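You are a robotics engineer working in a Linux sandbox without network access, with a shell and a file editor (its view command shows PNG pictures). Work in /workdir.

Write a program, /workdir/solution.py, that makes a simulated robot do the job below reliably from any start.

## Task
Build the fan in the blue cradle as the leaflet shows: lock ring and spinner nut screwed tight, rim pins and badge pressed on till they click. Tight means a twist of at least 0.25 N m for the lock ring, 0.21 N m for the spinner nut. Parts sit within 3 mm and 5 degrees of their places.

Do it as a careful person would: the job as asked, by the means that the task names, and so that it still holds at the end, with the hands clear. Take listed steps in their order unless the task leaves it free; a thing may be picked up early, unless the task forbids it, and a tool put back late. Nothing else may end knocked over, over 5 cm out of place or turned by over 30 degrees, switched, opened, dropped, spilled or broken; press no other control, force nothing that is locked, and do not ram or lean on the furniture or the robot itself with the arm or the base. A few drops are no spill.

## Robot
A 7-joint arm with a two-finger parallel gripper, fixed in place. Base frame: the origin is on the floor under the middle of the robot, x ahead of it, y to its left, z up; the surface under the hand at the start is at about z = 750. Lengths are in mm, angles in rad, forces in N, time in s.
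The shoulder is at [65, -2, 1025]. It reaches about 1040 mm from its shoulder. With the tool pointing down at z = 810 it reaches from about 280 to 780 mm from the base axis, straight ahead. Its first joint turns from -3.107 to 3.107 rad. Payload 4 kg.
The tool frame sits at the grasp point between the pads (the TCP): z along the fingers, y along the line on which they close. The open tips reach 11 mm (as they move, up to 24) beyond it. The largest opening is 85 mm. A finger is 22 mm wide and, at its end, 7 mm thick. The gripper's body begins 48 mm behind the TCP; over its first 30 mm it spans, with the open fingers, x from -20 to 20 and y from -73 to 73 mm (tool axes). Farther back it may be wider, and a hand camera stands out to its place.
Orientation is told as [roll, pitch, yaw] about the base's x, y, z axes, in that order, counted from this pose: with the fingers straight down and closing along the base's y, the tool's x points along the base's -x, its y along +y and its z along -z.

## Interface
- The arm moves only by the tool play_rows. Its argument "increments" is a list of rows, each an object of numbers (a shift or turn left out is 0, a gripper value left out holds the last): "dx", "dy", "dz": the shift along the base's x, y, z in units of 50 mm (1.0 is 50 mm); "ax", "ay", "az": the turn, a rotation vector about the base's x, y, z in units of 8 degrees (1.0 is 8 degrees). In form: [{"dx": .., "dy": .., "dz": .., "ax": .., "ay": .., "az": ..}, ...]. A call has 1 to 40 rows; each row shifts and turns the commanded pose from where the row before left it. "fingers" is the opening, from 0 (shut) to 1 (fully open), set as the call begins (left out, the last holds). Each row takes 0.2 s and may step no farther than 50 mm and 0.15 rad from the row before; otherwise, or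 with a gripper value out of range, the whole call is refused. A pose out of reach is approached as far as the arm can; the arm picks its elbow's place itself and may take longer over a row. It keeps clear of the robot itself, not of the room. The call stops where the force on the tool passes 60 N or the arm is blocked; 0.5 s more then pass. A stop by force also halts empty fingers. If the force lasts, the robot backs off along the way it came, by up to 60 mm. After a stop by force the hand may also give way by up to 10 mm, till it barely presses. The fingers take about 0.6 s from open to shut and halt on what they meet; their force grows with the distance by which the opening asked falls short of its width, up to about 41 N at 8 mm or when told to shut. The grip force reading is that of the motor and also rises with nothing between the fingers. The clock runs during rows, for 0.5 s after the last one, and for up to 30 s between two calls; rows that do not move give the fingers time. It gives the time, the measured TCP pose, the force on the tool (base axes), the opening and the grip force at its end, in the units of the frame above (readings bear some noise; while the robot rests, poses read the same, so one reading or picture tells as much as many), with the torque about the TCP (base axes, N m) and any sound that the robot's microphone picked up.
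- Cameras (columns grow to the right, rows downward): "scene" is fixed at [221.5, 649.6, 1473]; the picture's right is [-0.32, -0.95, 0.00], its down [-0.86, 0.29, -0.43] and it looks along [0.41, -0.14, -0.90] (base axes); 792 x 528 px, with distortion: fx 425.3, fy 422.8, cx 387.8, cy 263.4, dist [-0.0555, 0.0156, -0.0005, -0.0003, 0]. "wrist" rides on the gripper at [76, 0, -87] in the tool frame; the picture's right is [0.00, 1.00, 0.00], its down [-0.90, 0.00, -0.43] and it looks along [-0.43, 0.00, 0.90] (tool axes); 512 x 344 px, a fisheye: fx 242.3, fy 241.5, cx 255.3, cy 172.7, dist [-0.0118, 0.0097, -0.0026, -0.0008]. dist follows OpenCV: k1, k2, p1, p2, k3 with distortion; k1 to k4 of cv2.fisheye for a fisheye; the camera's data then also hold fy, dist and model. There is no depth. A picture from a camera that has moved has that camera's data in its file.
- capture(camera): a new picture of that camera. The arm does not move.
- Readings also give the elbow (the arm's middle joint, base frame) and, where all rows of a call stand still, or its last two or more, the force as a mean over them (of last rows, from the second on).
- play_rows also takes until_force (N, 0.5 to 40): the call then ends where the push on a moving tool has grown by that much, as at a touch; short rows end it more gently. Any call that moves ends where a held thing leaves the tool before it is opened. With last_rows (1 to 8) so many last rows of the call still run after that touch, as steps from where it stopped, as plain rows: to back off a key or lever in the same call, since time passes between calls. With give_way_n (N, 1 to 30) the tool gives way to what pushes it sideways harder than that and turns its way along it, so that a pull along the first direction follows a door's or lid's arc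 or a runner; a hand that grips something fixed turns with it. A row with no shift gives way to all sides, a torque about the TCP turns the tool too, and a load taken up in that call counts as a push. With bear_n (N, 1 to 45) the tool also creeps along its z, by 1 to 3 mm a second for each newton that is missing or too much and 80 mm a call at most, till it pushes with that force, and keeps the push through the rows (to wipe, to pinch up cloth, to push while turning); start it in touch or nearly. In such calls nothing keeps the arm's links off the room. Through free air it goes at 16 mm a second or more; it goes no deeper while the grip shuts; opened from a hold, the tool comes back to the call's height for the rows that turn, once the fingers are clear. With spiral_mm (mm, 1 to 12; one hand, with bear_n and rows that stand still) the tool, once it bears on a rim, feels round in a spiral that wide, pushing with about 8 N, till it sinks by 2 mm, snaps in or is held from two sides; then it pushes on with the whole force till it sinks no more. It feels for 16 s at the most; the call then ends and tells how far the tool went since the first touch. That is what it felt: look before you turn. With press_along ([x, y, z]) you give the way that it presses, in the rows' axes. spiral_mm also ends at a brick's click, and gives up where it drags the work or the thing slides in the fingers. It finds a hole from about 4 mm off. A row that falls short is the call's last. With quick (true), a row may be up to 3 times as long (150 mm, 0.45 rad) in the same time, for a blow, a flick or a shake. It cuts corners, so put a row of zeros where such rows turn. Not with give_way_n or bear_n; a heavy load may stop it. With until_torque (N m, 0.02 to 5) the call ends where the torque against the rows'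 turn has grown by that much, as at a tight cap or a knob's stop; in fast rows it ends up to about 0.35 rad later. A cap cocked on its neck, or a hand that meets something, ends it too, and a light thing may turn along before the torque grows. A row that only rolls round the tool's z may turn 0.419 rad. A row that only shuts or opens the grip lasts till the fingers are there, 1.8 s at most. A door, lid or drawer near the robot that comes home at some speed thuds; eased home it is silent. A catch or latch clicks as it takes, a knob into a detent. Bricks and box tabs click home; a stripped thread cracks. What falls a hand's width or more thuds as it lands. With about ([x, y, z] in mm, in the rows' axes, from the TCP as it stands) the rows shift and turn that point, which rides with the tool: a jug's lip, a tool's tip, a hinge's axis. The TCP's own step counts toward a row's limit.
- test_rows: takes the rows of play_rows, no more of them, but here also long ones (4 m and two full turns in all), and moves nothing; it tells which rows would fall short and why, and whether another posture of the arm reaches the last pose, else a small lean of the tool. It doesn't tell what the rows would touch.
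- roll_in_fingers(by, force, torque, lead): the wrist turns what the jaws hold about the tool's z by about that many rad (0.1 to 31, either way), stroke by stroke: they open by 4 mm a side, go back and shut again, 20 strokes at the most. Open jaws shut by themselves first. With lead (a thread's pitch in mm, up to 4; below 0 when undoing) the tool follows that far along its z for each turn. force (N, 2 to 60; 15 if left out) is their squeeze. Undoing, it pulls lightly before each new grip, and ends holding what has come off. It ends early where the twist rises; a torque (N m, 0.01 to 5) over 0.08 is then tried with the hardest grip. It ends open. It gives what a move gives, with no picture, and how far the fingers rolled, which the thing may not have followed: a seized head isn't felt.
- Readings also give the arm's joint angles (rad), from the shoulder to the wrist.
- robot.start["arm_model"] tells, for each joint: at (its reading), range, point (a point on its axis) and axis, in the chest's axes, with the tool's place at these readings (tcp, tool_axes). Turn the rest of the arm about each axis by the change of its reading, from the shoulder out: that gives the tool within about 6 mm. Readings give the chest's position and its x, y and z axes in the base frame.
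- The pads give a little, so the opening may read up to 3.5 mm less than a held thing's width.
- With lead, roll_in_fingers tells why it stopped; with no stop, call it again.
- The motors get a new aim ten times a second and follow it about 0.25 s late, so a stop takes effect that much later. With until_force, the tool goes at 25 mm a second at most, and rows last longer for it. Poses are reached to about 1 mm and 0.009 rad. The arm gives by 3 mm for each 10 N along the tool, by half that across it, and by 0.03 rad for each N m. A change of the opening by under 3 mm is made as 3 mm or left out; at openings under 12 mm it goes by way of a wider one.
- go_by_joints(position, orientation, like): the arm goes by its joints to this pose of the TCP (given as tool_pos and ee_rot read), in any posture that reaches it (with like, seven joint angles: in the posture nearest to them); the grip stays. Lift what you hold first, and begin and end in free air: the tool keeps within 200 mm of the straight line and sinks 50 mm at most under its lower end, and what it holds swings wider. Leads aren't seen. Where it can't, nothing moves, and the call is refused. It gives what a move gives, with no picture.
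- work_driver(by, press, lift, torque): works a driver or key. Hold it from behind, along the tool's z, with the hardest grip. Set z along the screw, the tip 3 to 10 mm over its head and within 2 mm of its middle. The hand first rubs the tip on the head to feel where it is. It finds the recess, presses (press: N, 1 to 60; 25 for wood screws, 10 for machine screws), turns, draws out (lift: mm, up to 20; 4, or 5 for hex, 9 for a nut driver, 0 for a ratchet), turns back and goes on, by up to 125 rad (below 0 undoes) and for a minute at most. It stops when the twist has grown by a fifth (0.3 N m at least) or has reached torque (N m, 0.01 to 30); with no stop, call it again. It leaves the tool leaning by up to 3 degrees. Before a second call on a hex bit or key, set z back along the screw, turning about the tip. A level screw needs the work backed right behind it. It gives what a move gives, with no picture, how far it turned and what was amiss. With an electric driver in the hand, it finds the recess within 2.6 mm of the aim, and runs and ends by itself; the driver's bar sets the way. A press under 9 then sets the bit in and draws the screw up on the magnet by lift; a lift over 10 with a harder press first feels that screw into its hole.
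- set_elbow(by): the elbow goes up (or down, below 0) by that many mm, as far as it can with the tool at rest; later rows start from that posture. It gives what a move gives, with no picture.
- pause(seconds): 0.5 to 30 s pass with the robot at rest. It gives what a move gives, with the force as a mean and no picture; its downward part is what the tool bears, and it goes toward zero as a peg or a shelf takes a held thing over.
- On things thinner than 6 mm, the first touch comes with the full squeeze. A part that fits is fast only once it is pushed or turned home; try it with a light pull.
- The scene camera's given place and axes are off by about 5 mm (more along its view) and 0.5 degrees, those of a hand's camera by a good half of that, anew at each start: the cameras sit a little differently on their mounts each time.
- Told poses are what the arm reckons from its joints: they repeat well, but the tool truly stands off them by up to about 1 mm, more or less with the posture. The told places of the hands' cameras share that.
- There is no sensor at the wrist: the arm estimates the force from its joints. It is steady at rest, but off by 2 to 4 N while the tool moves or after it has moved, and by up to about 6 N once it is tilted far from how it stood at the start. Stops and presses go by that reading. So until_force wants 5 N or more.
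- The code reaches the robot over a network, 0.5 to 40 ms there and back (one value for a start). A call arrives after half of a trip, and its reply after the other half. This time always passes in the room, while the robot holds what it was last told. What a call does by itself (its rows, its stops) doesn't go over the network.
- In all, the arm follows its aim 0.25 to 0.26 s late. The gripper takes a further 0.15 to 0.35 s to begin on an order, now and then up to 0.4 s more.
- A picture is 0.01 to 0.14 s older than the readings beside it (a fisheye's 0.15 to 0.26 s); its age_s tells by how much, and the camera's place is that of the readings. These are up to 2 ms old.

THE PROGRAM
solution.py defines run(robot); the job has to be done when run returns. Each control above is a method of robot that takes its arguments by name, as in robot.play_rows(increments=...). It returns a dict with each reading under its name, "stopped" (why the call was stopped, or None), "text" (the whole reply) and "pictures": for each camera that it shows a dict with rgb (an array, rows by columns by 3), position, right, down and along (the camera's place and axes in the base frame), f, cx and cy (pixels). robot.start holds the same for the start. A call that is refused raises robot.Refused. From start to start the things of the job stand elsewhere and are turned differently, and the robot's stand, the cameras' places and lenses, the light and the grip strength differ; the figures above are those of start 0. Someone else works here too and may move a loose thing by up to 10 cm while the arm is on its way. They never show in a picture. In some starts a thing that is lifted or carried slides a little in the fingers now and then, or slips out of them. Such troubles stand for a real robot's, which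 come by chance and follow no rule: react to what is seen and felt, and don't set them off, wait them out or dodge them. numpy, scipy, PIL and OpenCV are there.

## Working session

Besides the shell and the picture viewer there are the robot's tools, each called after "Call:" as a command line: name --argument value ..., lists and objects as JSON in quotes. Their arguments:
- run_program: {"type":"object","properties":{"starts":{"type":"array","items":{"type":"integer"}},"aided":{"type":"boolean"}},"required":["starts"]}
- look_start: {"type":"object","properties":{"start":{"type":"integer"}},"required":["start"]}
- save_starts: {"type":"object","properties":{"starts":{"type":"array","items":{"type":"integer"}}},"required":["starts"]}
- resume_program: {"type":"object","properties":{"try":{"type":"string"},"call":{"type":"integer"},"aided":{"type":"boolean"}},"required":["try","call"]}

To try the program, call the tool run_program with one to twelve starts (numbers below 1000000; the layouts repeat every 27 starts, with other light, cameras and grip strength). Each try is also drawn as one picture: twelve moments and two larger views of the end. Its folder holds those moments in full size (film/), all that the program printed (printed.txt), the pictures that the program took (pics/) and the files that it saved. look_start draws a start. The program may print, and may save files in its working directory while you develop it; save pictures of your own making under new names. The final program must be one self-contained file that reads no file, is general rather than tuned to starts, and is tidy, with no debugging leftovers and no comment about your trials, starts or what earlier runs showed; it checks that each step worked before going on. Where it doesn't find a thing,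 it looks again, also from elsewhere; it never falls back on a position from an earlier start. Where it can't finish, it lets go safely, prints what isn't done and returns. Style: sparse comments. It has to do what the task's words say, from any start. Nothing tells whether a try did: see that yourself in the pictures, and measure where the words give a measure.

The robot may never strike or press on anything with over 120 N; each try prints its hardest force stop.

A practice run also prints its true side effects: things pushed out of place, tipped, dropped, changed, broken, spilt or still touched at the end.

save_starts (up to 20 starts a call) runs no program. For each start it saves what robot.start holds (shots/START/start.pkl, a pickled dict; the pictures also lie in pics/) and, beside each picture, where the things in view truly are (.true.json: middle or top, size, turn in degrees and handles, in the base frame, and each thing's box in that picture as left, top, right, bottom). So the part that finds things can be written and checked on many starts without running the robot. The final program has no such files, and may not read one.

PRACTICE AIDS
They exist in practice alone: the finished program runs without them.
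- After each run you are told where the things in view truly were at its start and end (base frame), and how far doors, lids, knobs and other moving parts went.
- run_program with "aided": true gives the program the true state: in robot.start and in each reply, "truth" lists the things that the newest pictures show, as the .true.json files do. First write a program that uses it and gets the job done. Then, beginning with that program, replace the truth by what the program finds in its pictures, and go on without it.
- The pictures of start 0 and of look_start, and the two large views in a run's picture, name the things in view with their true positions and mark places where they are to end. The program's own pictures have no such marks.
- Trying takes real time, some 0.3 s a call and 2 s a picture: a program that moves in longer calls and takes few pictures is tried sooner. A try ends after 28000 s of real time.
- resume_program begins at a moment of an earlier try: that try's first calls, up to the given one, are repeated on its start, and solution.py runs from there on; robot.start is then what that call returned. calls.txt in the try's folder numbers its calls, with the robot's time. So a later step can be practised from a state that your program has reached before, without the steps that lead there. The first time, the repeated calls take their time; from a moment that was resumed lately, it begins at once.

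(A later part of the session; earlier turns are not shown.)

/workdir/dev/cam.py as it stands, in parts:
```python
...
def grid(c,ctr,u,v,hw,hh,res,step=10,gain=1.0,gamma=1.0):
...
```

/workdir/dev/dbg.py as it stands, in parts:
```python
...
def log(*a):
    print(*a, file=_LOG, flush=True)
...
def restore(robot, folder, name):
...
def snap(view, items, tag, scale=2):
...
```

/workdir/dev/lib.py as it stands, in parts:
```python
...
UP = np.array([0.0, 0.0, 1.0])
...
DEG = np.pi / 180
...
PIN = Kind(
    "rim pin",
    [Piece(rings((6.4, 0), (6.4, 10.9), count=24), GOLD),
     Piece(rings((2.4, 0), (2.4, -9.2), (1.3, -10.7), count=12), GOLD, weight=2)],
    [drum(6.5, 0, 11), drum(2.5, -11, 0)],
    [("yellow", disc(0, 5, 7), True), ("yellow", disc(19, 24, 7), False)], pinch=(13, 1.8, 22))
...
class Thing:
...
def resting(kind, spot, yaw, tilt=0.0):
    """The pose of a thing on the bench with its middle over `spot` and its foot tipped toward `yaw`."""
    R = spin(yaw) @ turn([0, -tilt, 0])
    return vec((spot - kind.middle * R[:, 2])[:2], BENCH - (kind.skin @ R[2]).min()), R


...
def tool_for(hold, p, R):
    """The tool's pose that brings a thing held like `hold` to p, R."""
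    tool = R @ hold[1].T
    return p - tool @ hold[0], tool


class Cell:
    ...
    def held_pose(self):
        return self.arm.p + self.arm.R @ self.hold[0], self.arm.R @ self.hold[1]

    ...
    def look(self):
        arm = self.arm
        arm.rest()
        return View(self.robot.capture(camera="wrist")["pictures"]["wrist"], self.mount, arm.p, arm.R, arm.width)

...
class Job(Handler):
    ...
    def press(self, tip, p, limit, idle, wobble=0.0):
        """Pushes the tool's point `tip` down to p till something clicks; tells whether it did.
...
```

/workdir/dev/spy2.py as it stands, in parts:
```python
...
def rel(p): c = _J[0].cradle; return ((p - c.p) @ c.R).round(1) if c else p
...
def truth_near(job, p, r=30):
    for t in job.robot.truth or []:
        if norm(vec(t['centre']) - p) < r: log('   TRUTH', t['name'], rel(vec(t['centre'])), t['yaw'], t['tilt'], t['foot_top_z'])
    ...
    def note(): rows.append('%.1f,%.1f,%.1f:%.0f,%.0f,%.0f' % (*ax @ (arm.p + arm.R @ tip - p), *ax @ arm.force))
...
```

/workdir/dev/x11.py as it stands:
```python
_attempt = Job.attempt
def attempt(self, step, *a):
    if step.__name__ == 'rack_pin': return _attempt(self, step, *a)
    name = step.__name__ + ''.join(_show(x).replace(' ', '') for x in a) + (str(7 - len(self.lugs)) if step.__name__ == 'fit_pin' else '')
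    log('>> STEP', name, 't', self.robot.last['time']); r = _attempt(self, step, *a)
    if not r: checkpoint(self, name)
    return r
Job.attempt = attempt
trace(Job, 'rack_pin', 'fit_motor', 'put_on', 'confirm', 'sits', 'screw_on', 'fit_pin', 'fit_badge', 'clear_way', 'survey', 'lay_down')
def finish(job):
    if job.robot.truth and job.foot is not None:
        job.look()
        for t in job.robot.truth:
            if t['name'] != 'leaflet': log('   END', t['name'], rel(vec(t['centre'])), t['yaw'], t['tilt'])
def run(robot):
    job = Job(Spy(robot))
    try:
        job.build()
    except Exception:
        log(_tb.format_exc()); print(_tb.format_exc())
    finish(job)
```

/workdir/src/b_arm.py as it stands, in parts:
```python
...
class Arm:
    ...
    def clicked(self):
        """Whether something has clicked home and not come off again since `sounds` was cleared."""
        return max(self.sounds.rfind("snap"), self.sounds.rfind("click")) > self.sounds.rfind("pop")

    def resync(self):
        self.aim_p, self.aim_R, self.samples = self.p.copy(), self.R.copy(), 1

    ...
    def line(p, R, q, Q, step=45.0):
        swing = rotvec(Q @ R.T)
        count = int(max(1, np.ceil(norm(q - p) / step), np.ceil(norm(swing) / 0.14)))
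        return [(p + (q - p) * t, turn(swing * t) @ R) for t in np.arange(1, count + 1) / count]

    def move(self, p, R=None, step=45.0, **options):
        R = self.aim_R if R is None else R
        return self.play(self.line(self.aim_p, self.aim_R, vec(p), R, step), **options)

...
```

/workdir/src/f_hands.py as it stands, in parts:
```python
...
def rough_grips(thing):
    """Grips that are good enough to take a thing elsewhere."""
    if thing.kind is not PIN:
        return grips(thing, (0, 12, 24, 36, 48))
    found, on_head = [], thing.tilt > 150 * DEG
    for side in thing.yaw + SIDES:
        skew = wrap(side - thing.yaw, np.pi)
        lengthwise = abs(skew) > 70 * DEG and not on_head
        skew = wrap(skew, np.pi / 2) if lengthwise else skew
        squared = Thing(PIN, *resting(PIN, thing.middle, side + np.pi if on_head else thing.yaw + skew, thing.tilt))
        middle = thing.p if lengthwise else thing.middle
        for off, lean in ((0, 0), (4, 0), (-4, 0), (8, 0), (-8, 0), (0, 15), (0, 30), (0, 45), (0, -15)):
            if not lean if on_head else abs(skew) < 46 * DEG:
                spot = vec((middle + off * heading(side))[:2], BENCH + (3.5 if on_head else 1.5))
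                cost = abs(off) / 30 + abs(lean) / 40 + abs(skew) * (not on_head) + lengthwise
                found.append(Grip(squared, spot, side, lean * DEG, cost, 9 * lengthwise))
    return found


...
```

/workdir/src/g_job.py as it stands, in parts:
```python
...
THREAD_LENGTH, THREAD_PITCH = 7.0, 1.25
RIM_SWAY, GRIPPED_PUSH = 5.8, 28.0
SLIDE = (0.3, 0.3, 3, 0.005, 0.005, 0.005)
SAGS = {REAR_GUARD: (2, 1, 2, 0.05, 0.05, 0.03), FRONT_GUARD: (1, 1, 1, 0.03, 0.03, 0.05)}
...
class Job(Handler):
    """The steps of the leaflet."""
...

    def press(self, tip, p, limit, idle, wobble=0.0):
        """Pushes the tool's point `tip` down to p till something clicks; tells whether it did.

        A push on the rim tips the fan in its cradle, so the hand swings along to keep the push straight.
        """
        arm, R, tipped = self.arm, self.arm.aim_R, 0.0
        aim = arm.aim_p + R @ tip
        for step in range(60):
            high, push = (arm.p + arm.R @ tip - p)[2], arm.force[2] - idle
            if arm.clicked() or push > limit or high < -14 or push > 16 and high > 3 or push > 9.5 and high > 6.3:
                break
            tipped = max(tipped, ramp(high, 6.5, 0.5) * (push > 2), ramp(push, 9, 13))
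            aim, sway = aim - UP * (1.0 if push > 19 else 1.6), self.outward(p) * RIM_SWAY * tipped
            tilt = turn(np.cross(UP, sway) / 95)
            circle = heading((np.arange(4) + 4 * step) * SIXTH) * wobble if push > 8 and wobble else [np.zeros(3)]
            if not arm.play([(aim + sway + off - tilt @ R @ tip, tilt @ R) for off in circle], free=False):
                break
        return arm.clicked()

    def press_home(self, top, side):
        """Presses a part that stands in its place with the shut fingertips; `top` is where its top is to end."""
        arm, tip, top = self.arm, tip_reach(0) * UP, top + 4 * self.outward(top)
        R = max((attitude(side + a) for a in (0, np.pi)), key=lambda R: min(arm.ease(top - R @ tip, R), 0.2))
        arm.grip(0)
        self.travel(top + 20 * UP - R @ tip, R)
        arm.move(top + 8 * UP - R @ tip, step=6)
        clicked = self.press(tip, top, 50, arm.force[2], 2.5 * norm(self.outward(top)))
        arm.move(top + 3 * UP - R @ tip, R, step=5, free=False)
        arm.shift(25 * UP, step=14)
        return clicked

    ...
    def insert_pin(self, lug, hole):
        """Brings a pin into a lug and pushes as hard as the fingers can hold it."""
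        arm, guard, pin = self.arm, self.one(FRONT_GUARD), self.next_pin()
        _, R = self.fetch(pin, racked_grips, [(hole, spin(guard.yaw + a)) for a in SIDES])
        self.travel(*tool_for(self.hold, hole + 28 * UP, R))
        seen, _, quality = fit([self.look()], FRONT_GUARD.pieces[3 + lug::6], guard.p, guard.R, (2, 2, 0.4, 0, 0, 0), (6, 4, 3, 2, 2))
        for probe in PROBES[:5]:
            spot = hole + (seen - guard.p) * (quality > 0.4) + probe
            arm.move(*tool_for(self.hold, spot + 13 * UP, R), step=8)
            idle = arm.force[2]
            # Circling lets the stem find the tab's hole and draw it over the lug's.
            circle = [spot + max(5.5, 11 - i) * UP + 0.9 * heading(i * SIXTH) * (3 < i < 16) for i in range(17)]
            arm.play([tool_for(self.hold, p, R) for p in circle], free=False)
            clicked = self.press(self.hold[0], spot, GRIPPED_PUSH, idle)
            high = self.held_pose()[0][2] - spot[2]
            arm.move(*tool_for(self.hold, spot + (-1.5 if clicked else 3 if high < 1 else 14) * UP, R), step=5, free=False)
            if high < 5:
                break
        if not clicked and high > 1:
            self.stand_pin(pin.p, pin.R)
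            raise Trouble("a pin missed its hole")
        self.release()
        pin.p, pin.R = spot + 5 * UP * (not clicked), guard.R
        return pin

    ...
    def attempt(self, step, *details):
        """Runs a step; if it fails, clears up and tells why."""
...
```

```bash
cd /workdir && n=$(grep -n "#522 " runs/052_start46/log.txt | cut -d: -f1); sed -n "$((n-45)),$((n+40))p" runs/052_start46/log.txt | sed -E 's/ m\[[^]]*\]//; s/ q\[[^]]*\]//' | cut -c1-420
```

```text
  #484 play1  t1090.6 p[303.7, 587.1, 890.5] f[-1.0, -2.8, 6.6] w12.5 g42.7 
  #485 play1  t1091.4 p[303.8, 587.7, 889.8] f[-1.3, -4.5, 8.7] w12.5 g43.2 
  #486 play1  t1092.1 p[303.8, 587.7, 889.5] f[-1.4, -4.2, 9.5] w12.5 g42.8 
  #487 play1  t1092.9 p[303.9, 587.6, 889.1] f[-1.4, -4.4, 11.1] w12.5 g43.0 
  #488 play1  t1093.6 p[303.9, 587.7, 888.7] f[-1.6, -5.0, 12.6] w12.5 g42.7 
  #489 play1  t1094.3 p[303.8, 587.8, 888.0] f[-1.9, -5.6, 14.6] w12.5 g43.2 
  #490 play1  t1095.1 p[304.0, 588.0, 883.6] f[-2.9, -4.9, 12.9] w12.5 g42.5 heard: snap
press([-4.81  0.   26.23] [ 99.1  56.4 114. ] 28.00 -0.20) -> True [0.0s]
   PRESS idle -0 0.3,-0.4,7.9:1,-0,2 1.3,-1.1,6.7:0,-0,3 1.3,-1.0,6.3:0,-0,4 2.1,-1.6,5.3:0,-1,5 2.3,-2.0,3.0:1,-1,5 4.4,-2.2,1.4:-0,1,6 5.6,-2.6,0.5:-3,0,7 5.9,-2.5,-0.1:-5,0,9 5.9,-2.5,-0.4:-4,0,10 5.8,-2.6,-0.8:-5,0,11 5.9,-2.6,-1.2:-5,0,13 6.0,-2.5,-1.9:-6,0,15 6.2,-2.6,-6.3:-5,2,13
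  #491 play3  t1096.2 p[300.0, 580.8, 889.7] f[0.5, -0.1, 1.3] w12.5 g42.8 
  #492 play1 {'fingers': 0.16} t1097.5 p[300.1, 580.8, 888.3] f[-0.98, -0.05, 0.71] w14.4 g0.1 
  #493 play1 {'fingers': 0.26} t1098.6 p[300.1, 580.9, 888.4] f[-1.61, 0.07, 0.29] w22.2 g0.1 
  #494 play3  t1099.8 p[299.6, 581.1, 929.1] f[0.3, -1.3, -2.6] w22.2 g0.0 
fit_pin() -> None [3.0s]
== checkpoint fit_pin1 call 494 t=1099.8
>> STEP fit_pin2 t 1099.8
plan(rim pin@[-169.7   84.8   16. ]y45t0) -> (grip(side 60 lean 0 cost 0.0) ([-98.3  57.3 114.1])) [0.9s]
  #495 play11  t1104.4 p[86.2, 402.1, 831.8] f[-0.6, -1.8, 1.3] w22.2 g0.1 
  fit rim pin at [-169.6   84.6   15.9] d[ 0.11 -0.2  -0.04] r[0. 0. 0.] q1.00 -> s60
plan(rim pin@[-169.6   84.6   15.9]y45t0) -> (grip(side 60 lean 0 cost 0.0) ([-98.3  57.3 114.1])) [0.9s]
  #498 play1  t1107.2 p[85.8, 401.5, 813.6] f[-0.8, -1.7, 1.8] w22.2 g0.0 
  #499 play8 {'until_force': 7} t1109.3 p[86.2, 401.1, 792.4] f[-0.8, -1.3, 0.4] w22.2 g0.1 
  #500 play1 {'fingers': 0.0} t1110.5 p[86.2, 402.1, 792.6] f[-0.78, -1.66, 0.25] w12.5 g42.9 
  #501 play3  t1111.6 p[86.2, 401.8, 832.4] f[-0.2, 0.1, -0.1] w12.5 g42.7 
  #502 play10  t1114.2 p[153.9, 436.2, 918.8] f[-0.9, -1.1, 0.7] w12.5 g43.0 
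  fit front guard at [  0.1   0.6 110.2] d[-0.18  0.55  0.1 ] r[0. 0. 0.] q0.66 -> s61
  #505 play2  t1116.2 p[153.4, 436.4, 904.7] f[-1.9, -0.6, 1.2] w12.5 g43.2 
  #506 play17  t1120.1 p[152.6, 436.8, 898.9] f[-2.3, -0.4, 4.8] w12.5 g42.3 
  #507 play1  t1120.9 p[152.2, 436.6, 898.4] f[-3.3, -1.9, 7.5] w12.5 g42.5 
  #508 play1  t1121.6 p[151.4, 436.2, 897.1] f[-3.6, -2.7, 9.0] w12.5 g42.4 
  #509 play1  t1122.4 p[150.4, 436.4, 896.5] f[-3.4, -2.9, 10.7] w12.5 g42.6 
  #510 play1  t1123.1 p[149.1, 436.0, 895.8] f[-4.5, -3.2, 12.4] w12.5 g42.9 
  #511 play1  t1123.8 p[146.4, 436.2, 893.9] f[-3.8, -3.1, 12.1] w12.5 g42.5 
  #512 play1  t1124.6 p[146.2, 436.3, 893.7] f[-4.9, -3.4, 15.0] w12.5 g43.0 
  #513 play1  t1125.3 p[144.5, 436.2, 893.0] f[-2.4, -2.8, 15.7] w12.5 g42.8 
  #514 play1  t1126.1 p[144.2, 436.4, 892.7] f[-3.7, -3.1, 18.0] w12.5 g43.1 
  #515 play1  t1126.8 p[143.7, 436.1, 892.5] f[-3.6, -2.5, 21.6] w12.5 g43.0 
  #516 play1  t1127.5 p[143.4, 436.2, 892.2] f[-4.7, -2.2, 21.5] w12.5 g42.6 
  #517 play1  t1128.3 p[143.2, 436.3, 892.0] f[-4.9, -2.9, 23.6] w12.5 g42.7 
  #518 play1  t1129.0 p[143.0, 436.6, 891.6] f[-5.0, -3.4, 25.6] w12.5 g42.9 
  #519 play1  t1129.8 p[142.9, 436.7, 891.4] f[-5.1, -4.1, 27.7] w12.5 g43.2 
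  #520 play1  t1130.5 p[142.7, 436.8, 891.3] f[-5.3, -4.5, 29.7] w12.5 g43.4 
press([ 4.74 -0.   26.66] [-98.5  57.8 114.2] 28.00 1.20) -> False [0.1s]
   PRESS idle 1 0.6,-0.5,8.0:2,-0,5 1.0,-0.4,7.5:4,1,8 1.9,-0.2,6.2:4,2,9 2.7,-0.6,5.6:4,2,11 3.9,-0.6,5.0:5,2,12 5.8,-1.5,3.2:4,2,12 6.0,-1.7,3.0:6,2,15 6.8,-2.1,2.5:3,2,16 7.0,-2.4,2.2:4,2,18 7.5,-2.3,2.0:4,2,22 7.8,-2.5,1.7:5,1,22 8.0,-2.7,1.5:5,2,24 8.1,-3.0,1.1:6,2,26 8.2,-3.2,0.9:6,3,28 8.3,-3.3,0.8:6,3,30
  #521 play4  t1131.8 p[151.7, 436.5, 897.0] f[-4.4, -3.7, 7.2] w12.5 g42.7 
  #522 play1 {'fingers': 0.16} t1133.5 p[152.0, 436.6, 896.6] f[-0.34, -1.32, 0.99] w14.4 g0.0 heard: thud
  #523 play1 {'fingers': 0.26} t1134.5 p[152.0, 436.7, 896.6] f[-0.28, -1.22, 0.59] w22.2 g0.0 
  #524 play3  t1135.6 p[153.5, 436.4, 934.1] f[0.1, -1.9, -3.1] w22.2 g0.0 
  #525 play1 {'fingers': 0.0} t1136.7 p[153.5, 436.4, 934.1] f[0.07, -1.9, -3.17] w0.0 g30.8 
  #526 play25  t1142.3 p[152.5, 436.4, 919.0] f[0.3, -2.0, 0.3] w0.0 g30.5 
  #527 set_ {'by': 200} t1143.2 p[152.5, 436.4, 919.3] f[0.4, -1.9, 0.2] w0.0 g30.9 out of reach, approached as far as the arm can: row 1
  #528 play3  t1144.3 p[154.1, 436.3, 906.6] f[-0.3, -1.1, 1.4] w0.0 g30.9 
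  #529 play1  t1145.0 p[154.1, 436.2, 905.5] f[-0.5, -1.8, 1.1] w0.0 g31.3 
  #530 play1  t1145.8 p[154.1, 436.7, 904.0] f[-1.2, -1.9, 1.2] w0.0 g30.6 
  #531 play1  t1146.5 p[154.0, 436.8, 901.3] f[-0.6, -2.0, 1.0] w0.0 g31.7 
  #532 play1  t1147.3 p[154.2, 436.7, 900.6] f[-1.0, -2.0, 0.9] w0.0 g31.0 
  #533 play1  t1148.0 p[153.9, 436.9, 899.0] f[-0.8, -1.6, 0.8] w0.0 g30.6 
  #534 play1  t1148.7 p[154.3, 437.1, 896.9] f[-0.1, -1.0, 0.8] w0.0 g30.9 
  #535 play1  t1149.5 p[154.2, 436.8, 896.0] f[0.0, -0.7, 1.0] w0.0 g31.5 
  #536 play1  t1150.2 p[154.3, 436.8, 893.4] f[-0.2, -0.4, 0.6] w0.0 g31.0 
  #537 play1  t1151.0 p[154.3, 436.7, 892.7] f[-0.7, -0.3, 0.4] w0.0 g31.3 
  #538 play1  t1151.7 p[154.3, 436.5, 890.1] f[-1.1, -0.2, 0.2] w0.0 g31.5 
  #539 play1  t1152.4 p[154.1, 436.6, 889.4] f[-1.6, 0.0, 0.1] w0.0 g31.2 
  #540 play1  t1153.2 p[154.2, 436.7, 888.0] f[-1.1, -0.2, 0.5] w0.0 g30.9 
  #541 play1  t1153.9 p[154.2, 437.1, 887.6] f[-1.3, -1.1, 4.4] w0.0 g30.7 
  #542 play1  t1154.7 p[147.1, 434.7, 884.7] f[0.1, -2.1, 1.4] w0.0 g31.2 
press([ 0.    0.   23.84] [-101.9   59.8  125.1] 50 1.40 2.60) -> False [0.0s]
   PRESS idle 1 -0.2,0.4,7.7:1,1,1 -0.2,0.5,6.6:1,2,1 -0.4,0.0,5.1:2,2,1 -0.3,-0.1,2.4:1,2,1 -0.5,0.0,1.7:1,2,1 -0.2,-0.2,0.1:1,1,1 -0.6,-0.3,-2.0:0,1,1 -0.5,-0.1,-2.9:0,1,1 -0.5,0.0,-5.5:0,0,1 -0.6,0.1,-6.2:1,0,0 -0.5,0.3,-8.8:1,-0,0 -0.3,0.1,-9.5:2,-0,0 -0.4,0.0,-10.9:1,-0,0 -0.6,-0.4,-11.3:2,1,4 5.4,0.3,-14.2:0,2,1
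  #543 play4  t1156.0 p[154.1, 436.9, 902.3] f[0.4, -2.1, -1.8] w0.0 g31.6 
  #544 play2  t1157.0 p[154.1, 436.7, 927.1] f[-0.6, -1.0, -1.8] w0.0 g31.5 
  fit rim pin at [-98.5  57.8 119.2] d[-0.02 -0.01 -0.  ] r[0. 0. 0.] q0.17 -> s62
  #547 play1 {'fingers': 1.0} t1159.6 p[154.0, 436.7, 926.7] f[-0.64, -0.85, -1.72] w85.0 g0.1 
  #548 play24  t1165.0 p[133.9, 416.2, 958.5] f[-0.2, -1.5, 0.1] w85.0 g0.0 
  #551 play15  t1169.6 p[169.6, 408.1, 959.4] f[-1.4, -1.1, 0.3] w85.0 g0.0 
search(rim pin 1 rim pin@[-98.5  57.8 119.2]y75t0) -> (rim pin@[-132.2   81.    11. ]y-242t180) [2.5s]
seek(rim pin@[-98.5  57.8 119.2]y75t0) -> None [2.6s]
fit_pin() TROUBLE a pin did not click
recover() -> None [0.0s]
>> STEP fit_pin2 t 1174.2
plan(rim pin@[-170.4  -51.2   16. ]y45t0) -> (grip(side 105 lean 0 cost 0.0) ([  -0.  -114.   114.4])) [0.3s]
  #555 play1 {'fingers': 0.26} t1176.8 p[169.6, 408.1, 959.3] f[-1.54, -1.03, 0.37] w21.8 g0.1 
  #556 play8  t1178.9 p[185.7, 305.1, 831.1] f[-2.3, -0.8, 2.1] w21.4 g0.0 
  fit rim pin at [-170.6  -51.2   16. ] d[-0.16 -0.02 -0.03] r[0. 0. 0.] q0.89 -> s63
plan(rim pin@[-170.6  -51.2   16. ]y45t0) -> (grip(side 105 lean 0 cost 0.0) ([  -0.  -114.   114.4])) [0.3s]
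  #559 play1  t1181.0 p[184.8, 304.4, 813.9] f[-0.7, -1.4, -0.8] w21.4 g0.0 
  #560 play8 {'until_force': 7} t1183.2 p[184.7, 304.9, 792.1] f[-1.0, -1.4, 1.3] w21.4 g0.0 
```

```bash
cd /workdir && cat > dev/press.py <<'E'
import sys,glob,re
import numpy as np
import matplotlib; matplotlib.use('Agg')
import matplotlib.pyplot as plt
fig,ax=plt.subplots(1,2,figsize=(16,8))
for pre in sys.argv[1:]:
  for f in sorted(glob.glob(f'runs/{pre}*/log.txt')):
    L=open(f).read().split('\n')
    for i,l in enumerate(L):
        if l.startswith('press(') and ' 28.00 ' in l and L[i+1].strip().startswith('PRESS'):
            idle=float(l.split(' 28.00 ')[1].split(')')[0])
            pts=np.array([[float(x) for x in re.split('[,:]',t)] for t in L[i+1].split()[3:]])
            ok='-> True' in l
            nxt=next((m for m in L[i+2:] if m.startswith('fit_pin')),'')
            c='g' if ok else 'b' if 'TROUBLE' not in nxt else 'r'
            P=pts[:-1] if ok else pts
            ax[0].plot(P[:,2],P[:,5]-idle,c,lw=2 if c=='r' else .5)
            ax[1].plot(P[:,2],P[:,0],c,lw=2 if c=='r' else .5)
            if not ok: print(f[5:17],c,pts[-1],idle)
ax[0].grid(); ax[1].grid(); plt.tight_layout(); plt.savefig('view/press.png',dpi=70)
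E
python dev/press.py 038 052 | head -60
```

```text
Traceback (most recent call last):
  File "/workdir/dev/press.py", line 3, in <module>
    import matplotlib; matplotlib.use('Agg')
    ^^^^^^^^^^^^^^^^^
ModuleNotFoundError: No module named 'matplotlib'
```

```bash
cd /workdir && cat > dev/press.py <<'E'
import sys,glob,re
import numpy as np, cv2
im=np.full((720,1100,3),255,np.uint8)
X=lambda h:int(100+(12-h)*40); Y=lambda f:int(680-f*20)
for h in range(-12,13,2): cv2.line(im,(X(h),0),(X(h),700),(220,220,220)); cv2.putText(im,str(h),(X(h),715),0,.45,(0,0,0))
for f in range(0,35,5): cv2.line(im,(60,Y(f)),(1100,Y(f)),(220,220,220)); cv2.putText(im,str(f),(20,Y(f)),0,.45,(0,0,0))
n=0
for pre in sys.argv[1:]:
  for f in sorted(glob.glob(f'runs/{pre}*/log.txt')):
    L=open(f).read().split('\n')
    for i,l in enumerate(L):
        if l.startswith('press(') and ' 28.00 ' in l and L[i+1].strip().startswith('PRESS'):
            idle=float(l.split(' 28.00 ')[1].split(')')[0])
            pts=np.array([[float(x) for x in re.split('[,:]',t)] for t in L[i+1].split()[3:]])
            ok='-> True' in l; n+=1
            nxt=next((m for m in L[i+2:] if m.startswith(('fit_pin','press('))),'')
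            c=(0,160,0) if ok else (255,0,0) if '50 ' in nxt and 'True' in nxt else (0,0,255)
            P=pts[:-1] if ok else pts
            cv2.polylines(im,[np.array([(X(p[2]),Y(p[5]-idle)) for p in P])],False,c,2 if c[2] else 1,cv2.LINE_AA)
            if not ok: print(f[5:17],c,pts[-1],idle)
print(n); cv2.imwrite('view/press.png',im)
E
python dev/press.py 038 052 | head -60
```

```text
038_start36/ (0, 0, 255) [ 0.4  0.1  8.2  7.   1.  12. ] 1.6
038_start36/ (0, 0, 255) [ 0.3 -0.2  9.4  4.   2.   9. ] -0.7
038_start36/ (0, 0, 255) [-0.3 -0.3  8.9  5.   1.  10. ] -1.2
038_start36/ (0, 0, 255) [ 0.6 -0.   7.3  5.   1.  11. ] -0.1
038_start36/ (0, 0, 255) [ 0.6  0.3  8.1  5.   2.  11. ] 0.2
052_start46/ (0, 0, 255) [ 8.3 -3.3  0.8  6.   3.  30. ] 1.2
94
```

View /workdir/view/press.png

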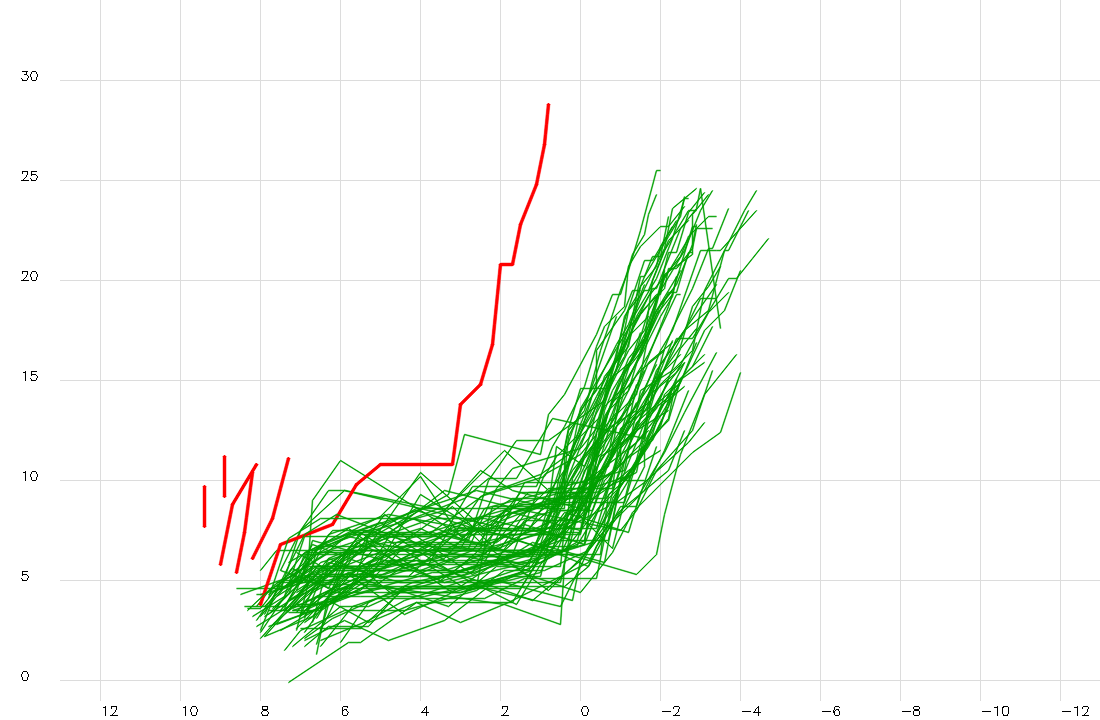

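```bash
cd /workdir && ls runs/052_start46/s6[01]* && python - <<'E'
import cv2,glob
im=cv2.imread(glob.glob('/workdir/runs/052_start46/s61*')[0])
cv2.imwrite('/workdir/view/a.png', cv2.resize(im[300:620,330:700],None,fx=2.5,fy=2.5,interpolation=cv2.INTER_CUBIC))
E
grep -n "fit front guard at\|fit rear guard at" runs/052_start46/log.txt | cut -c1-160; grep "END" runs/052_start46/log.txt
```

```text
runs/052_start46/s60_fit_rim_pin.jpg
runs/052_start46/s61_fit_front_guard.jpg
329:  fit rear guard at [  2.4   0.2 151.9] d[ 1.21 -1.15 -0.06] r[ 0.53 -1.21  0.58] q0.33 -> s36
330:  fit rear guard at [  2.3  -0.9 143.2] d[ 0.52 -0.79 -5.13] r[-1.22 -0.07  0.27] q0.72 -> s37
331:  fit rear guard at [  2.6  -1.1 143.9] d[ 0.71  0.27 -0.96] r[0.37 0.03 0.12] q0.68 -> s38
332:  fit rear guard at [  2.6  -1.1 143.9] d[0.72 1.73 2.56] r[2.35 0.02 0.11] q0.69 -> s39
347:  fit rear guard at [ 0.1 -0.6 70. ] d[-0.52 -0.61  1.16] r[ 0.49 -0.37  0.73] q0.78 -> s40
520:  fit rear guard at [-0.5  0.1 69.9] d[-0.63  0.68 -0.11] r[ 0.13 -0.42 -0.96] q0.80 -> s54
532:  fit front guard at [  1.    0.3 162.1] d[-0.09 -0.31  0.82] r[-0.07  0.26 -0.25] q0.71 -> s56
547:  fit front guard at [  0.3   0.  110.2] d[-0.3   0.55 -0.37] r[ 0.01  0.01 -0.13] q0.88 -> s57
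563:  fit front guard at [  0.2  -0.4 110.2] d[-0.08 -0.41  0.04] r[0. 0. 0.] q1.00 -> s59
596:  fit front guard at [  0.1   0.6 110.2] d[-0.18  0.55  0.1 ] r[0. 0. 0.] q0.66 -> s61
660:  fit front guard at [ -2.   -0.8 110.2] d[-2.32 -0.8   0.05] r[0. 0. 0.] q0.96 -> s64
697:  fit front guard at [  2.   -0.3 110.2] d[ 1.69 -0.29  0.08] r[0. 0. 0.] q1.00 -> s66
736:  fit front guard at [  0.1  -0.7 110.2] d[-0.18 -0.73  0.03] r[0. 0. 0.] q0.74 -> s68
770:  fit front guard at [ -0.4   0.7 110.1] d[-0.64  0.67 -0.04] r[0. 0. 0.] q0.97 -> s70
   END fan motor [ 0.2  0.3 73. ] 136.0 0
   END dished rear guard [ 0.2  0.3 92. ] -45.0 0
   END shaft collar [ 0.9 -0.4 95. ] 160.0 0
   END small impeller [ -6.2  -4.6 111. ] -61.0 0
   END small front guard [  0.2   0.3 142. ] 15.0 0
   END lock ring [ 0.2  0.3 81. ] -115.0 0
   END spinner nut [  0.2   0.3 133. ] 161.0 0
   END centre badge [ 86.9 397.6   5. ] -45.0 0
   END rim pin [-98.2 -56.8 114. ] -46.0 0
   END rim pin [ 99.2  56.8 114. ] 60.0 0
   END rim pin [   0.  -114.2  114. ] 180.0 0
   END rim pin [-131.3   79.7   11. ] 150.0 180
   END rim pin [ 98.4 -57.  114. ] -120.0 1
   END rim pin [  1.  114.2 114. ] 89.0 0
```

View /workdir/view/a.png

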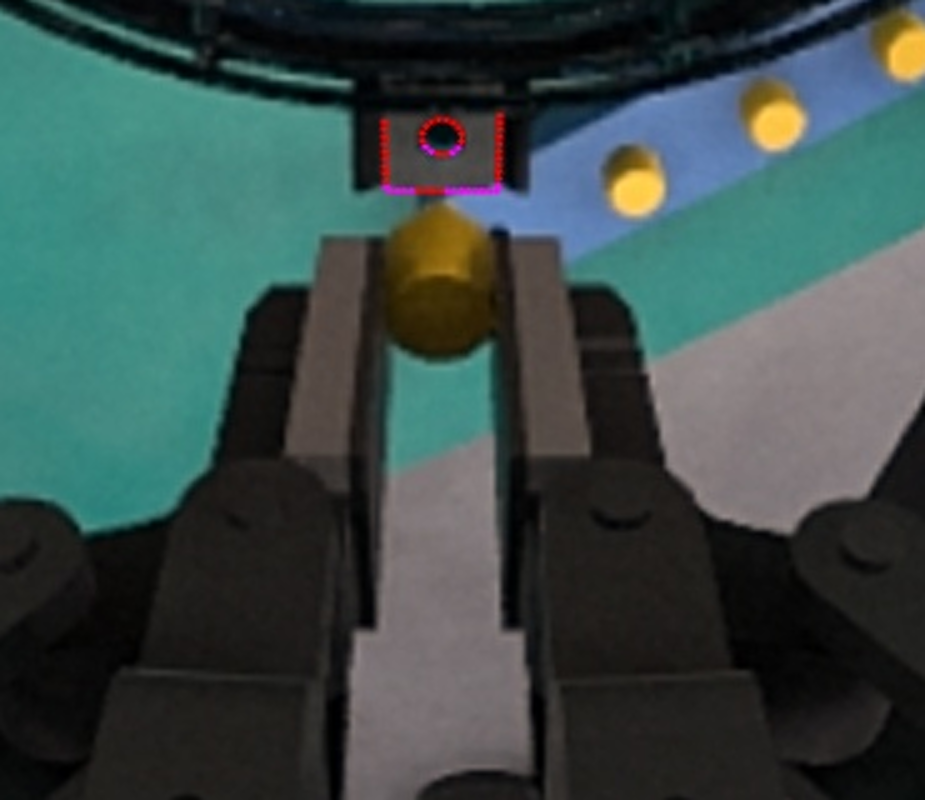

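```bash
cd /workdir && grep -n "def ramp" -A4 src/*.py; python - <<'E'
def sub(f, a, b):
    s = open(f).read(); assert s.count(a) == 1, (f, a, s.count(a)); open(f, 'w').write(s.replace(a, b))
sub('src/g_job.py', '''            if arm.clicked() or push > limit or high < -14 or push > 16 and high > 3 or push > 9.5 and high > 6.3:
                break
''', '''            perched = push > np.interp(high, (-3, 2.5, 6, 6.5), (32, 14, 13, 9.5)) and high > -3 and rim
            if arm.clicked() or push > limit or high < -14 or perched:
                break
''')
E
grep -h -A1 "^press.* 50 " runs/052*/log.txt | cut -c1-330 | head -20
```

```text
src/c_view.py:44:def ramp(x, low, high):
src/c_view.py-45-    return np.clip((x - low) / (high - low), 0, 1)
src/c_view.py-46-
src/c_view.py-47-
src/c_view.py-48-class View:
press([ 0.    0.   23.84] [  0.1  -0.1 179.2] 50 1.80 0.00) -> True [0.1s]
   PRESS idle 2 -0.0,-0.2,7.6:-2,2,2 -0.2,-0.2,6.3:-2,1,2 0.1,-0.0,4.9:-2,2,2 -0.0,-0.1,2.8:-2,2,1 -0.0,0.2,1.5:-2,2,1 0.1,0.3,1.4:-2,2,2 0.2,0.4,1.3:-3,1,6 0.2,0.6,1.3:-4,0,10 0.2,0.7,1.3:-4,-0,12 0.1,0.8,1.2:-3,1,15 0.1,0.8,1.2:-4,0,16 0.1,0.8,1.1:-4,-0,20 -0.1,0.9,1.2:-4,-1,21 -0.1,0.9,1.2:-5,-1,23 -0.1,0.9,1.2:-5,-1,25 -0.0,
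--
press([ 0.    0.   23.84] [  0.6   0.1 179.2] 50 -0.80 0.00) -> True [0.1s]
   PRESS idle -1 0.0,-0.5,7.5:-0,0,-1 -0.3,-0.5,6.4:0,0,-1 -0.4,-0.4,4.4:-0,1,-0 -0.2,-0.4,2.9:0,1,-0 0.0,-0.5,1.4:0,0,0 0.2,-0.5,1.1:1,0,2 0.4,-0.5,1.0:-0,0,7 0.4,-0.5,1.0:-1,0,9 0.5,-0.5,0.9:-2,0,13 0.6,-0.4,0.9:-1,-0,14 0.6,-0.4,0.9:-3,-1,18 0.9,-0.3,0.8:-4,-0,20 0.8,-0.2,0.7:-4,-1,22 0.9,-0.2,0.7:-4,-1,24 0.9,-0.3,0.7:-5,-1,
--
press([ 0.    0.   23.84] [  0.3  -0.2 179.2] 50 2.60 0.00) -> True [0.0s]
   PRESS idle 3 -0.0,0.0,7.5:-1,1,3 0.1,-0.1,6.9:-1,1,3 0.1,-0.0,4.4:-2,1,4 0.1,-0.0,3.6:-1,1,4 0.2,-0.2,1.7:-2,0,2 0.1,-0.1,1.6:-2,0,6 0.2,-0.1,1.6:-3,0,8 0.3,-0.1,1.5:-2,-1,11 0.2,-0.0,1.5:-4,-0,13 0.4,-0.0,1.4:-4,-1,16 0.3,0.1,1.4:-4,-2,18 0.6,0.1,1.4:-5,-1,21 0.6,0.3,1.3:-4,-3,23 0.6,0.3,1.3:-4,-3,25 1.0,0.2,1.4:-5,-3,26 0.2
--
press([ 0.    0.   23.84] [  0.   -0.  179.2] 50 -0.30 0.00) -> True [0.1s]
   PRESS idle -0 0.7,-0.9,8.3:1,-0,-0 0.6,-0.6,7.0:1,-1,-0 0.6,-0.6,4.8:1,-1,0 0.9,-0.7,3.8:1,-1,0 0.8,-0.8,2.6:1,-1,0 0.8,-0.5,1.9:1,-1,2 0.9,-0.4,1.9:0,-2,6 0.9,-0.4,1.8:0,-2,8 0.9,-0.4,1.8:-0,-3,11 0.9,-0.3,1.8:-0,-3,13 0.9,-0.2,1.7:-1,-4,16 1.0,0.0,1.7:-1,-5,19 0.9,-0.1,1.7:-1,-5,21 1.0,0.1,1.7:-2,-5,23 1.0,0.2,1.6:-2,-4,24 
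--
press([ 0.    0.   23.84] [ -0.2   0.6 179.2] 50 -0.10 0.00) -> True [0.1s]
   PRESS idle -0 -0.0,-0.6,7.3:1,-2,-0 -0.3,-0.6,6.9:1,-2,1 -0.2,-0.6,4.3:2,-1,2 -0.2,-0.2,3.3:2,-1,1 -0.1,0.1,1.7:1,-2,0 0.0,0.3,1.3:0,-3,1 0.0,0.4,1.2:0,-4,5 0.2,0.5,1.2:0,-4,6 0.2,0.5,1.2:0,-3,10 0.5,0.4,1.2:-0,-3,11 0.5,0.4,1.2:-0,-4,14 0.5,0.5,1.1:-1,-5,17 0.6,0.5,1.1:-1,-5,19 0.6,0.6,1.1:-0,-6,21 0.6,0.7,1.1:-2,-6,22 0.7,0
--
press([ 0.    0.   23.84] [ -0.1  -0.6 179.2] 50 1.50 0.00) -> True [0.1s]
   PRESS idle 2 -0.2,0.0,8.2:-0,-1,2 -0.4,0.2,6.9:-1,-0,2 -0.1,0.1,4.6:-1,-0,2 -0.2,0.2,3.6:-1,0,2 0.0,0.1,2.0:-1,-0,2 -0.2,0.2,0.9:-1,0,4 -0.1,0.2,0.9:-1,0,7 -0.0,0.3,0.8:-2,-0,10 -0.0,0.4,0.8:-2,-0,12 -0.0,0.4,0.8:-3,-1,15 -0.0,0.4,0.7:-4,-1,17 0.0,0.5,0.7:-4,-1,20 0.1,0.5,0.6:-5,-2,23 0.0,0.6,0.6:-5,-1,25 0.1,0.7,0.6:-6,-2,26
--
press([ 0.    0.   23.84] [-101.9   59.8  125.1] 50 1.40 2.60) -> False [0.0s]
   PRESS idle 1 -0.2,0.4,7.7:1,1,1 -0.2,0.5,6.6:1,2,1 -0.4,0.0,5.1:2,2,1 -0.3,-0.1,2.4:1,2,1 -0.5,0.0,1.7:1,2,1 -0.2,-0.2,0.1:1,1,1 -0.6,-0.3,-2.0:0,1,1 -0.5,-0.1,-2.9:0,1,1 -0.5,0.0,-5.5:0,0,1 -0.6,0.1,-6.2:1,0,0 -0.5,0.3,-8.8:1,-0,0 -0.3,0.1,-9.5:2,-0,0 -0.4,0.0,-10.9:1,-0,0 -0.6,-0.4,-11.3:2,1,4 5.4,0.3,-14.2:0,2,1
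```

```bash
cd /workdir && python - <<'E'
def sub(f, a, b):
    s = open(f).read(); assert s.count(a) == 1, (f, a, s.count(a)); open(f, 'w').write(s.replace(a, b))
f='src/g_job.py'
sub(f, '''            perched = push > np.interp(high, (-3, 2.5, 6, 6.5), (32, 14, 13, 9.5)) and high > -3 and rim
            if arm.clicked() or push > limit or high < -14 or perched:
''', '''            if arm.clicked() or push > np.interp(high, *limits) or high < -14:
''')
sub(f, 'def press(self, tip, p, limit, idle, wobble=0.0):', 'def press(self, tip, p, limits, idle, wobble=0.0):')
sub(f, 'RIM_SWAY, GRIPPED_PUSH = 5.8, 28.0\n', '''RIM_SWAY = 5.8
# Heights over the seat and the pushes allowed there; a part that needs more is not in its hole.
GRIPPED_PUSH = (-2.5, 2.5, 6, 6.5), (30, 14, 13, 9.5)
FINGER_PUSH = (3, 4), (50, 16)
''')
sub(f, 'self.press(tip, top, 50, ', 'self.press(tip, top, FINGER_PUSH, ')
sub(f, '''            high = self.held_pose()[0][2] - spot[2]
            arm.move(*tool_for(self.hold, spot + (-1.5 if clicked else 3 if high < 1 else 14) * UP, R), step=5, free=False)
            if high < 5:
                break
        if not clicked and high > 1:
''', '''            entered = clicked or self.held_pose()[0][2] < spot[2] - 1.5
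            arm.move(*tool_for(self.hold, spot + (-1.5 if clicked else 3 if entered else 14) * UP, R), step=5, free=False)
            if entered:
                break
        else:
''')
sub('dev/press.py', "if l.startswith('press(') and ' 28.00 ' in l and", "if l.startswith('press(') and (' 28.00 ' in l or '(30 14' in l) and")
sub('dev/press.py', "idle=float(l.split(' 28.00 ')[1].split(')')[0])", "idle=float(L[i+1].split()[2])")
sub('dev/press.py', "'50 ' in nxt", "'(50 16' in nxt")
E
cat > dev/x15.py <<'E'
def run(robot):
    job = restore(robot, '052_start46', 'fit_pin1'); arm = job.arm; arm.note(robot.start); arm.resync()
    _p = Job.press
    def press(self, *a):
        snap(self.look(), [], 'before', 3); truth_near(self, self.held_pose()[0], 15); log('   believed', rel(self.held_pose()[0]))
        r = _p(self, *a)
        snap(self.look(), [], 'after', 3); truth_near(self, self.held_pose()[0], 15); log('   believed', rel(self.held_pose()[0])); truth_near(self, self.foot + 110 * UP, 40)
        return r
    Job.press = press
    job.attempt(job.fit_pin)
E
dev/build.sh dev/spy2.py dev/x11.py dev/x15.py
```

```text
(no output)
```

Call:
resume_program --try "052_start46" --call 494 --aided true

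```text
start 46: the program ran to its end; ended at 1137 s after 34 calls; force stops 0; side effects: none; picture: runs/053_start46/film.png
truly, at the start (base frame, mm): fan motor middle [602.0, 263.0, 813.0], turned 102.0 degrees; dished rear guard middle [-22.0, 625.0, 772.0], turned -43.0 degrees; shaft collar middle [246.0, 334.0, 755.0], turned 41.0 degrees; small impeller middle [227.0, 762.0, 761.0], turned -36.0 degrees; small front guard middle [431.0, 170.0, 782.0], turned -44.0 degrees; lock ring middle [588.0, 373.0, 757.0], turned -129.0 degrees; spinner nut middle [433.0, 380.0, 761.0], turned 115.0 degrees; centre badge middle [48.0, 809.0, 755.0], turned -45.0 degrees; rim pin middle [155.0, 405.0, 756.0], turned 128.0 degrees; rim pin middle [362.0, 387.0, 756.0], turned 52.0 degrees; rim pin middle [213.0, 238.0, 756.0], turned -123.0 degrees; rim pin middle [189.0, 370.0, 756.0], turned -5.0 degrees; rim pin middle [334.0, 319.0, 756.0], turned -39.0 degrees; rim pin middle [341.0, 537.0, 756.0], turned 2.0 degrees
truly, at the end (base frame, mm): dished rear guard middle [269.0, 467.0, 842.0], turned -45.0 degrees; small impeller middle [268.0, 459.0, 861.0], turned -61.0 degrees; small front guard middle [269.0, 467.0, 892.0], turned 15.0 degrees; lock ring middle [269.0, 467.0, 831.0], turned -115.0 degrees; centre badge middle [48.0, 809.0, 755.0], turned -45.0 degrees; rim pin middle [136.0, 358.0, 766.0], turned 105.0 degrees; rim pin middle [298.0, 577.0, 864.0], turned 60.0 degrees; rim pin middle [184.0, 310.0, 766.0], turned 149.0 degrees; rim pin middle [159.0, 438.0, 864.0], turned 60.0 degrees; rim pin middle [160.0, 335.0, 766.0], turned 62.0 degrees; rim pin middle [113.0, 383.0, 766.0], turned 118.0 degrees
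```

```bash
cd /workdir && grep -v "^  #" runs/053_start46/log.txt | cut -c1-400 | head -50
```

```text
restored fit_pin1 494 1099.8 1099.8
>> STEP fit_pin2 t 1099.8
plan(rim pin@[-169.7   84.8   16. ]y45t0) -> (grip(side 60 lean 0 cost 0.0) ([-98.3  57.3 114.1])) [0.8s]
  fit rim pin at [-169.6   84.8   15.9] d[ 0.16  0.06 -0.05] r[0. 0. 0.] q1.00 -> s1
plan(rim pin@[-169.6   84.8   15.9]y45t0) -> (grip(side 60 lean 0 cost 0.0) ([-98.3  57.3 114.1])) [0.8s]
  fit front guard at [  0.5   0.2 110.2] d[0.2  0.16 0.03] r[0. 0. 0.] q0.59 -> s2
   TRUTH rim pin [-98.8  58.4 122. ] 60.0 3 [860.0, 883.0]
   believed [-98.6  57.1 120.6]
press([ 5.01 -0.   25.18] [-98.1  57.4 114.1] ((-2.50 2.50 6 6.50) (30 14 13 9.50)) -1.10) -> True [0.0s]
   PRESS idle -1 0.2,0.5,6.5:1,-0,4 0.3,0.6,6.3:2,-0,5 1.1,0.5,5.0:3,1,7 2.7,0.7,3.3:1,1,7 4.1,0.8,1.8:1,2,8 4.6,0.4,1.1:1,3,8 4.7,0.2,-0.6:3,3,9 5.5,-0.2,-1.4:2,1,11 5.8,-0.4,-1.6:3,1,12 6.1,-1.3,-2.4:4,2,15 6.2,-1.2,-2.9:5,3,18 6.3,-1.5,-3.9:5,3,20 6.6,-1.8,-4.2:5,2,19 6.6,-1.9,-7.8:5,-1,15
   TRUTH rim pin [-103.    62.7  107. ] 60.0 1 [846.0, 869.0]
   believed [-102.8   62.3  106.3]
   TRUTH dished rear guard [-4.8  3.9 95. ] -46.0 5 [809.0, 881.0]
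   TRUTH shaft collar [-4.1  3.2 98. ] 159.0 5 [842.0, 854.0]
   TRUTH small impeller [-11.8  -0.3 113. ] -62.0 5 [844.0, 883.0]
   TRUTH small front guard [ -8.3   6.  145. ] 14.0 5 [851.0, 938.0]
   TRUTH lock ring [-4.1  3.2 84. ] -116.0 5 [824.0, 844.0]
   TRUTH spinner nut [ -6.9   6.  136. ] 160.0 5 [873.0, 898.0]
fit_pin() -> None [2.8s]
== checkpoint fit_pin2 call 528 t=1137.2
```

```bash
cd /workdir && python - <<'E'
def sub(f, a, b):
    s = open(f).read(); assert s.count(a) == 1, (f, a, s.count(a)); open(f, 'w').write(s.replace(a, b))
f='src/f_hands.py'
sub(f, '''        squared = Thing(PIN, *resting(PIN, thing.middle, side + np.pi if on_head else thing.yaw + skew, thing.tilt))
        middle = thing.p if lengthwise else thing.middle
''', '''        middle = thing.p if lengthwise else thing.middle
''')
sub(f, '''            if not lean if on_head else abs(skew) < 46 * DEG:
''', '''            if on_head or abs(skew) < 46 * DEG:
                yaw = side + np.pi * (lean <= 0) if on_head else thing.yaw + skew
                squared = Thing(PIN, *resting(PIN, thing.middle, yaw, thing.tilt))
''')
E
grep "checkpoint\|STEP" runs/052_start46/log.txt | tail -12; grep -A12 "STEP fit_pin6" runs/052_start46/log.txt | cut -c1-200 | head -20
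cat > dev/x15.py <<'E'
def run(robot):
    job = restore(robot, '052_start46', 'fit_pin5'); arm = job.arm; arm.note(robot.start); arm.resync()
    job.attempt(job.fit_pin)
E
dev/build.sh dev/spy2.py dev/x11.py dev/x15.py
```

```text
== checkpoint fit_pin2 call 587 t=1211.0
>> STEP fit_pin3 t 1211.0
== checkpoint fit_pin3 call 620 t=1247.2
>> STEP fit_pin4 t 1247.2
== checkpoint fit_pin4 call 649 t=1284.7
>> STEP fit_pin5 t 1284.7
== checkpoint fit_pin5 call 678 t=1323.4
>> STEP fit_pin6 t 1323.4
>> STEP fit_pin6 t 1327.9
>> STEP fit_pin6 t 1332.4
>> STEP fit_pin6 t 1336.9
>> STEP fit_pin6 t 1341.4
>> STEP fit_pin6 t 1323.4
plan(rim pin@[-132.2   81.    11. ]y-242t180 ()) -> None [0.0s]
plan_move(rim pin@[-132.2   81.    11. ]y-242t180 ()) -> None [0.1s]
rack_pin(rim pin@[-132.2   81.    11. ]y-242t180) TROUBLE the rim pin cannot be reached
recover() -> None [0.0s]
plan(rim pin@[-132.2   81.    11. ]y-242t180 ()) -> None [0.0s]
plan_move(rim pin@[-132.2   81.    11. ]y-242t180 ()) -> None [0.1s]
rack_pin(rim pin@[-132.2   81.    11. ]y-242t180) TROUBLE the rim pin cannot be reached
recover() -> None [0.0s]
plan(rim pin@[-132.2   81.    11. ]y-242t180 ()) -> None [0.0s]
plan_move(rim pin@[-132.2   81.    11. ]y-242t180 ()) -> None [0.1s]
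rack_pin(rim pin@[-132.2   81.    11. ]y-242t180) TROUBLE the rim pin cannot be reached
recover() -> None [0.0s]
--
>> STEP fit_pin6 t 1327.9
plan(rim pin@[-132.2   81.    11. ]y-242t180 ()) -> None [0.0s]
plan_move(rim pin@[-132.2   81.    11. ]y-242t180 ()) -> None [0.1s]
rack_pin(rim pin@[-132.2   81.    11. ]y-242t180) TROUBLE the rim pin cannot be reached
recover() -> None [0.0s]
plan(rim pin@[-132.2   81.    11. ]y-242t180 ()) -> None [0.0s]
```

Call:
resume_program --try "052_start46" --call 678 --aided true

```text
start 46: the program ran to its end; ended at 1352 s after 17 calls; force stops 0; side effects: none; picture: runs/054_start46/film.png
truly, at the start (base frame, mm): fan motor middle [602.0, 263.0, 813.0], turned 102.0 degrees; dished rear guard middle [-22.0, 625.0, 772.0], turned -43.0 degrees; shaft collar middle [246.0, 334.0, 755.0], turned 41.0 degrees; small impeller middle [227.0, 762.0, 761.0], turned -36.0 degrees; small front guard middle [431.0, 170.0, 782.0], turned -44.0 degrees; lock ring middle [588.0, 373.0, 757.0], turned -129.0 degrees; spinner nut middle [433.0, 380.0, 761.0], turned 115.0 degrees; centre badge middle [48.0, 809.0, 755.0], turned -45.0 degrees; rim pin middle [155.0, 405.0, 756.0], turned 128.0 degrees; rim pin middle [362.0, 387.0, 756.0], turned 52.0 degrees; rim pin middle [213.0, 238.0, 756.0], turned -123.0 degrees; rim pin middle [189.0, 370.0, 756.0], turned -5.0 degrees; rim pin middle [334.0, 319.0, 756.0], turned -39.0 degrees; rim pin middle [341.0, 537.0, 756.0], turned 2.0 degrees
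truly, at the end (base frame, mm): dished rear guard middle [268.0, 467.0, 842.0], turned -46.0 degrees; small impeller middle [267.0, 460.0, 861.0], turned -62.0 degrees; small front guard middle [269.0, 467.0, 892.0], turned 14.0 degrees; lock ring middle [268.0, 467.0, 831.0], turned -116.0 degrees; spinner nut middle [268.0, 467.0, 883.0], turned 160.0 degrees; centre badge middle [48.0, 809.0, 755.0], turned -45.0 degrees; rim pin middle [299.0, 577.0, 864.0], turned 59.0 degrees; rim pin middle [347.0, 385.0, 864.0], turned 180.0 degrees; rim pin middle [158.0, 440.0, 864.0], turned 61.0 degrees; rim pin middle [409.0, 422.0, 757.0], turned 30.0 degrees; rim pin middle [189.0, 549.0, 864.0], turned 88.0 degrees
```

```bash
cd /workdir && grep -v "^  #" runs/054_start46/log.txt | cut -c1-200 | head -40
```

```text
restored fit_pin5 678 1323.4 1322.7
>> STEP fit_pin6 t 1322.7
plan(rim pin@[-132.2   81.    11. ]y-242t180 ()) -> None [0.0s]
plan_move(rim pin@[-132.2   81.    11. ]y-242t180 ()) -> (grip(side 13 lean 45 cost 1.1) ([-176.9  176.7   11.6])) [0.5s]
  seen rim pin@[-128.3   77.1    6.5]y0t90 q0.00 moved [0. 0.]
search(rim pin 1 rim pin@[-132.2   81.    11. ]y-242t180) -> (rim pin@[-75.1 -33.7   6.5]y88t90) [2.0s]
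seek(rim pin@[-132.2   81.    11. ]y-242t180) -> None [2.1s]
plan_move(rim pin@[-75.1 -33.7   6.5]y88t90 ()) -> None [0.3s]
rack_pin(rim pin@[-132.2   81.    11. ]y-242t180) TROUBLE the rim pin cannot be reached
recover() -> None [0.0s]
plan(rim pin@[-75.1 -33.7   6.5]y88t90 (grip(side 88 lean 64 cost 0.0))) -> None [0.0s]
plan_move(rim pin@[-75.1 -33.7   6.5]y88t90 ()) -> None [0.3s]
rack_pin(rim pin@[-75.1 -33.7   6.5]y88t90) TROUBLE the rim pin cannot be reached
recover() -> None [0.0s]
plan(rim pin@[-75.1 -33.7   6.5]y88t90 (grip(side 88 lean 64 cost 0.0))) -> None [0.0s]
plan_move(rim pin@[-75.1 -33.7   6.5]y88t90 ()) -> None [0.3s]
rack_pin(rim pin@[-75.1 -33.7   6.5]y88t90) TROUBLE the rim pin cannot be reached
recover() -> None [0.0s]
fit_pin() TROUBLE no pin is at hand
recover() -> None [0.0s]
```

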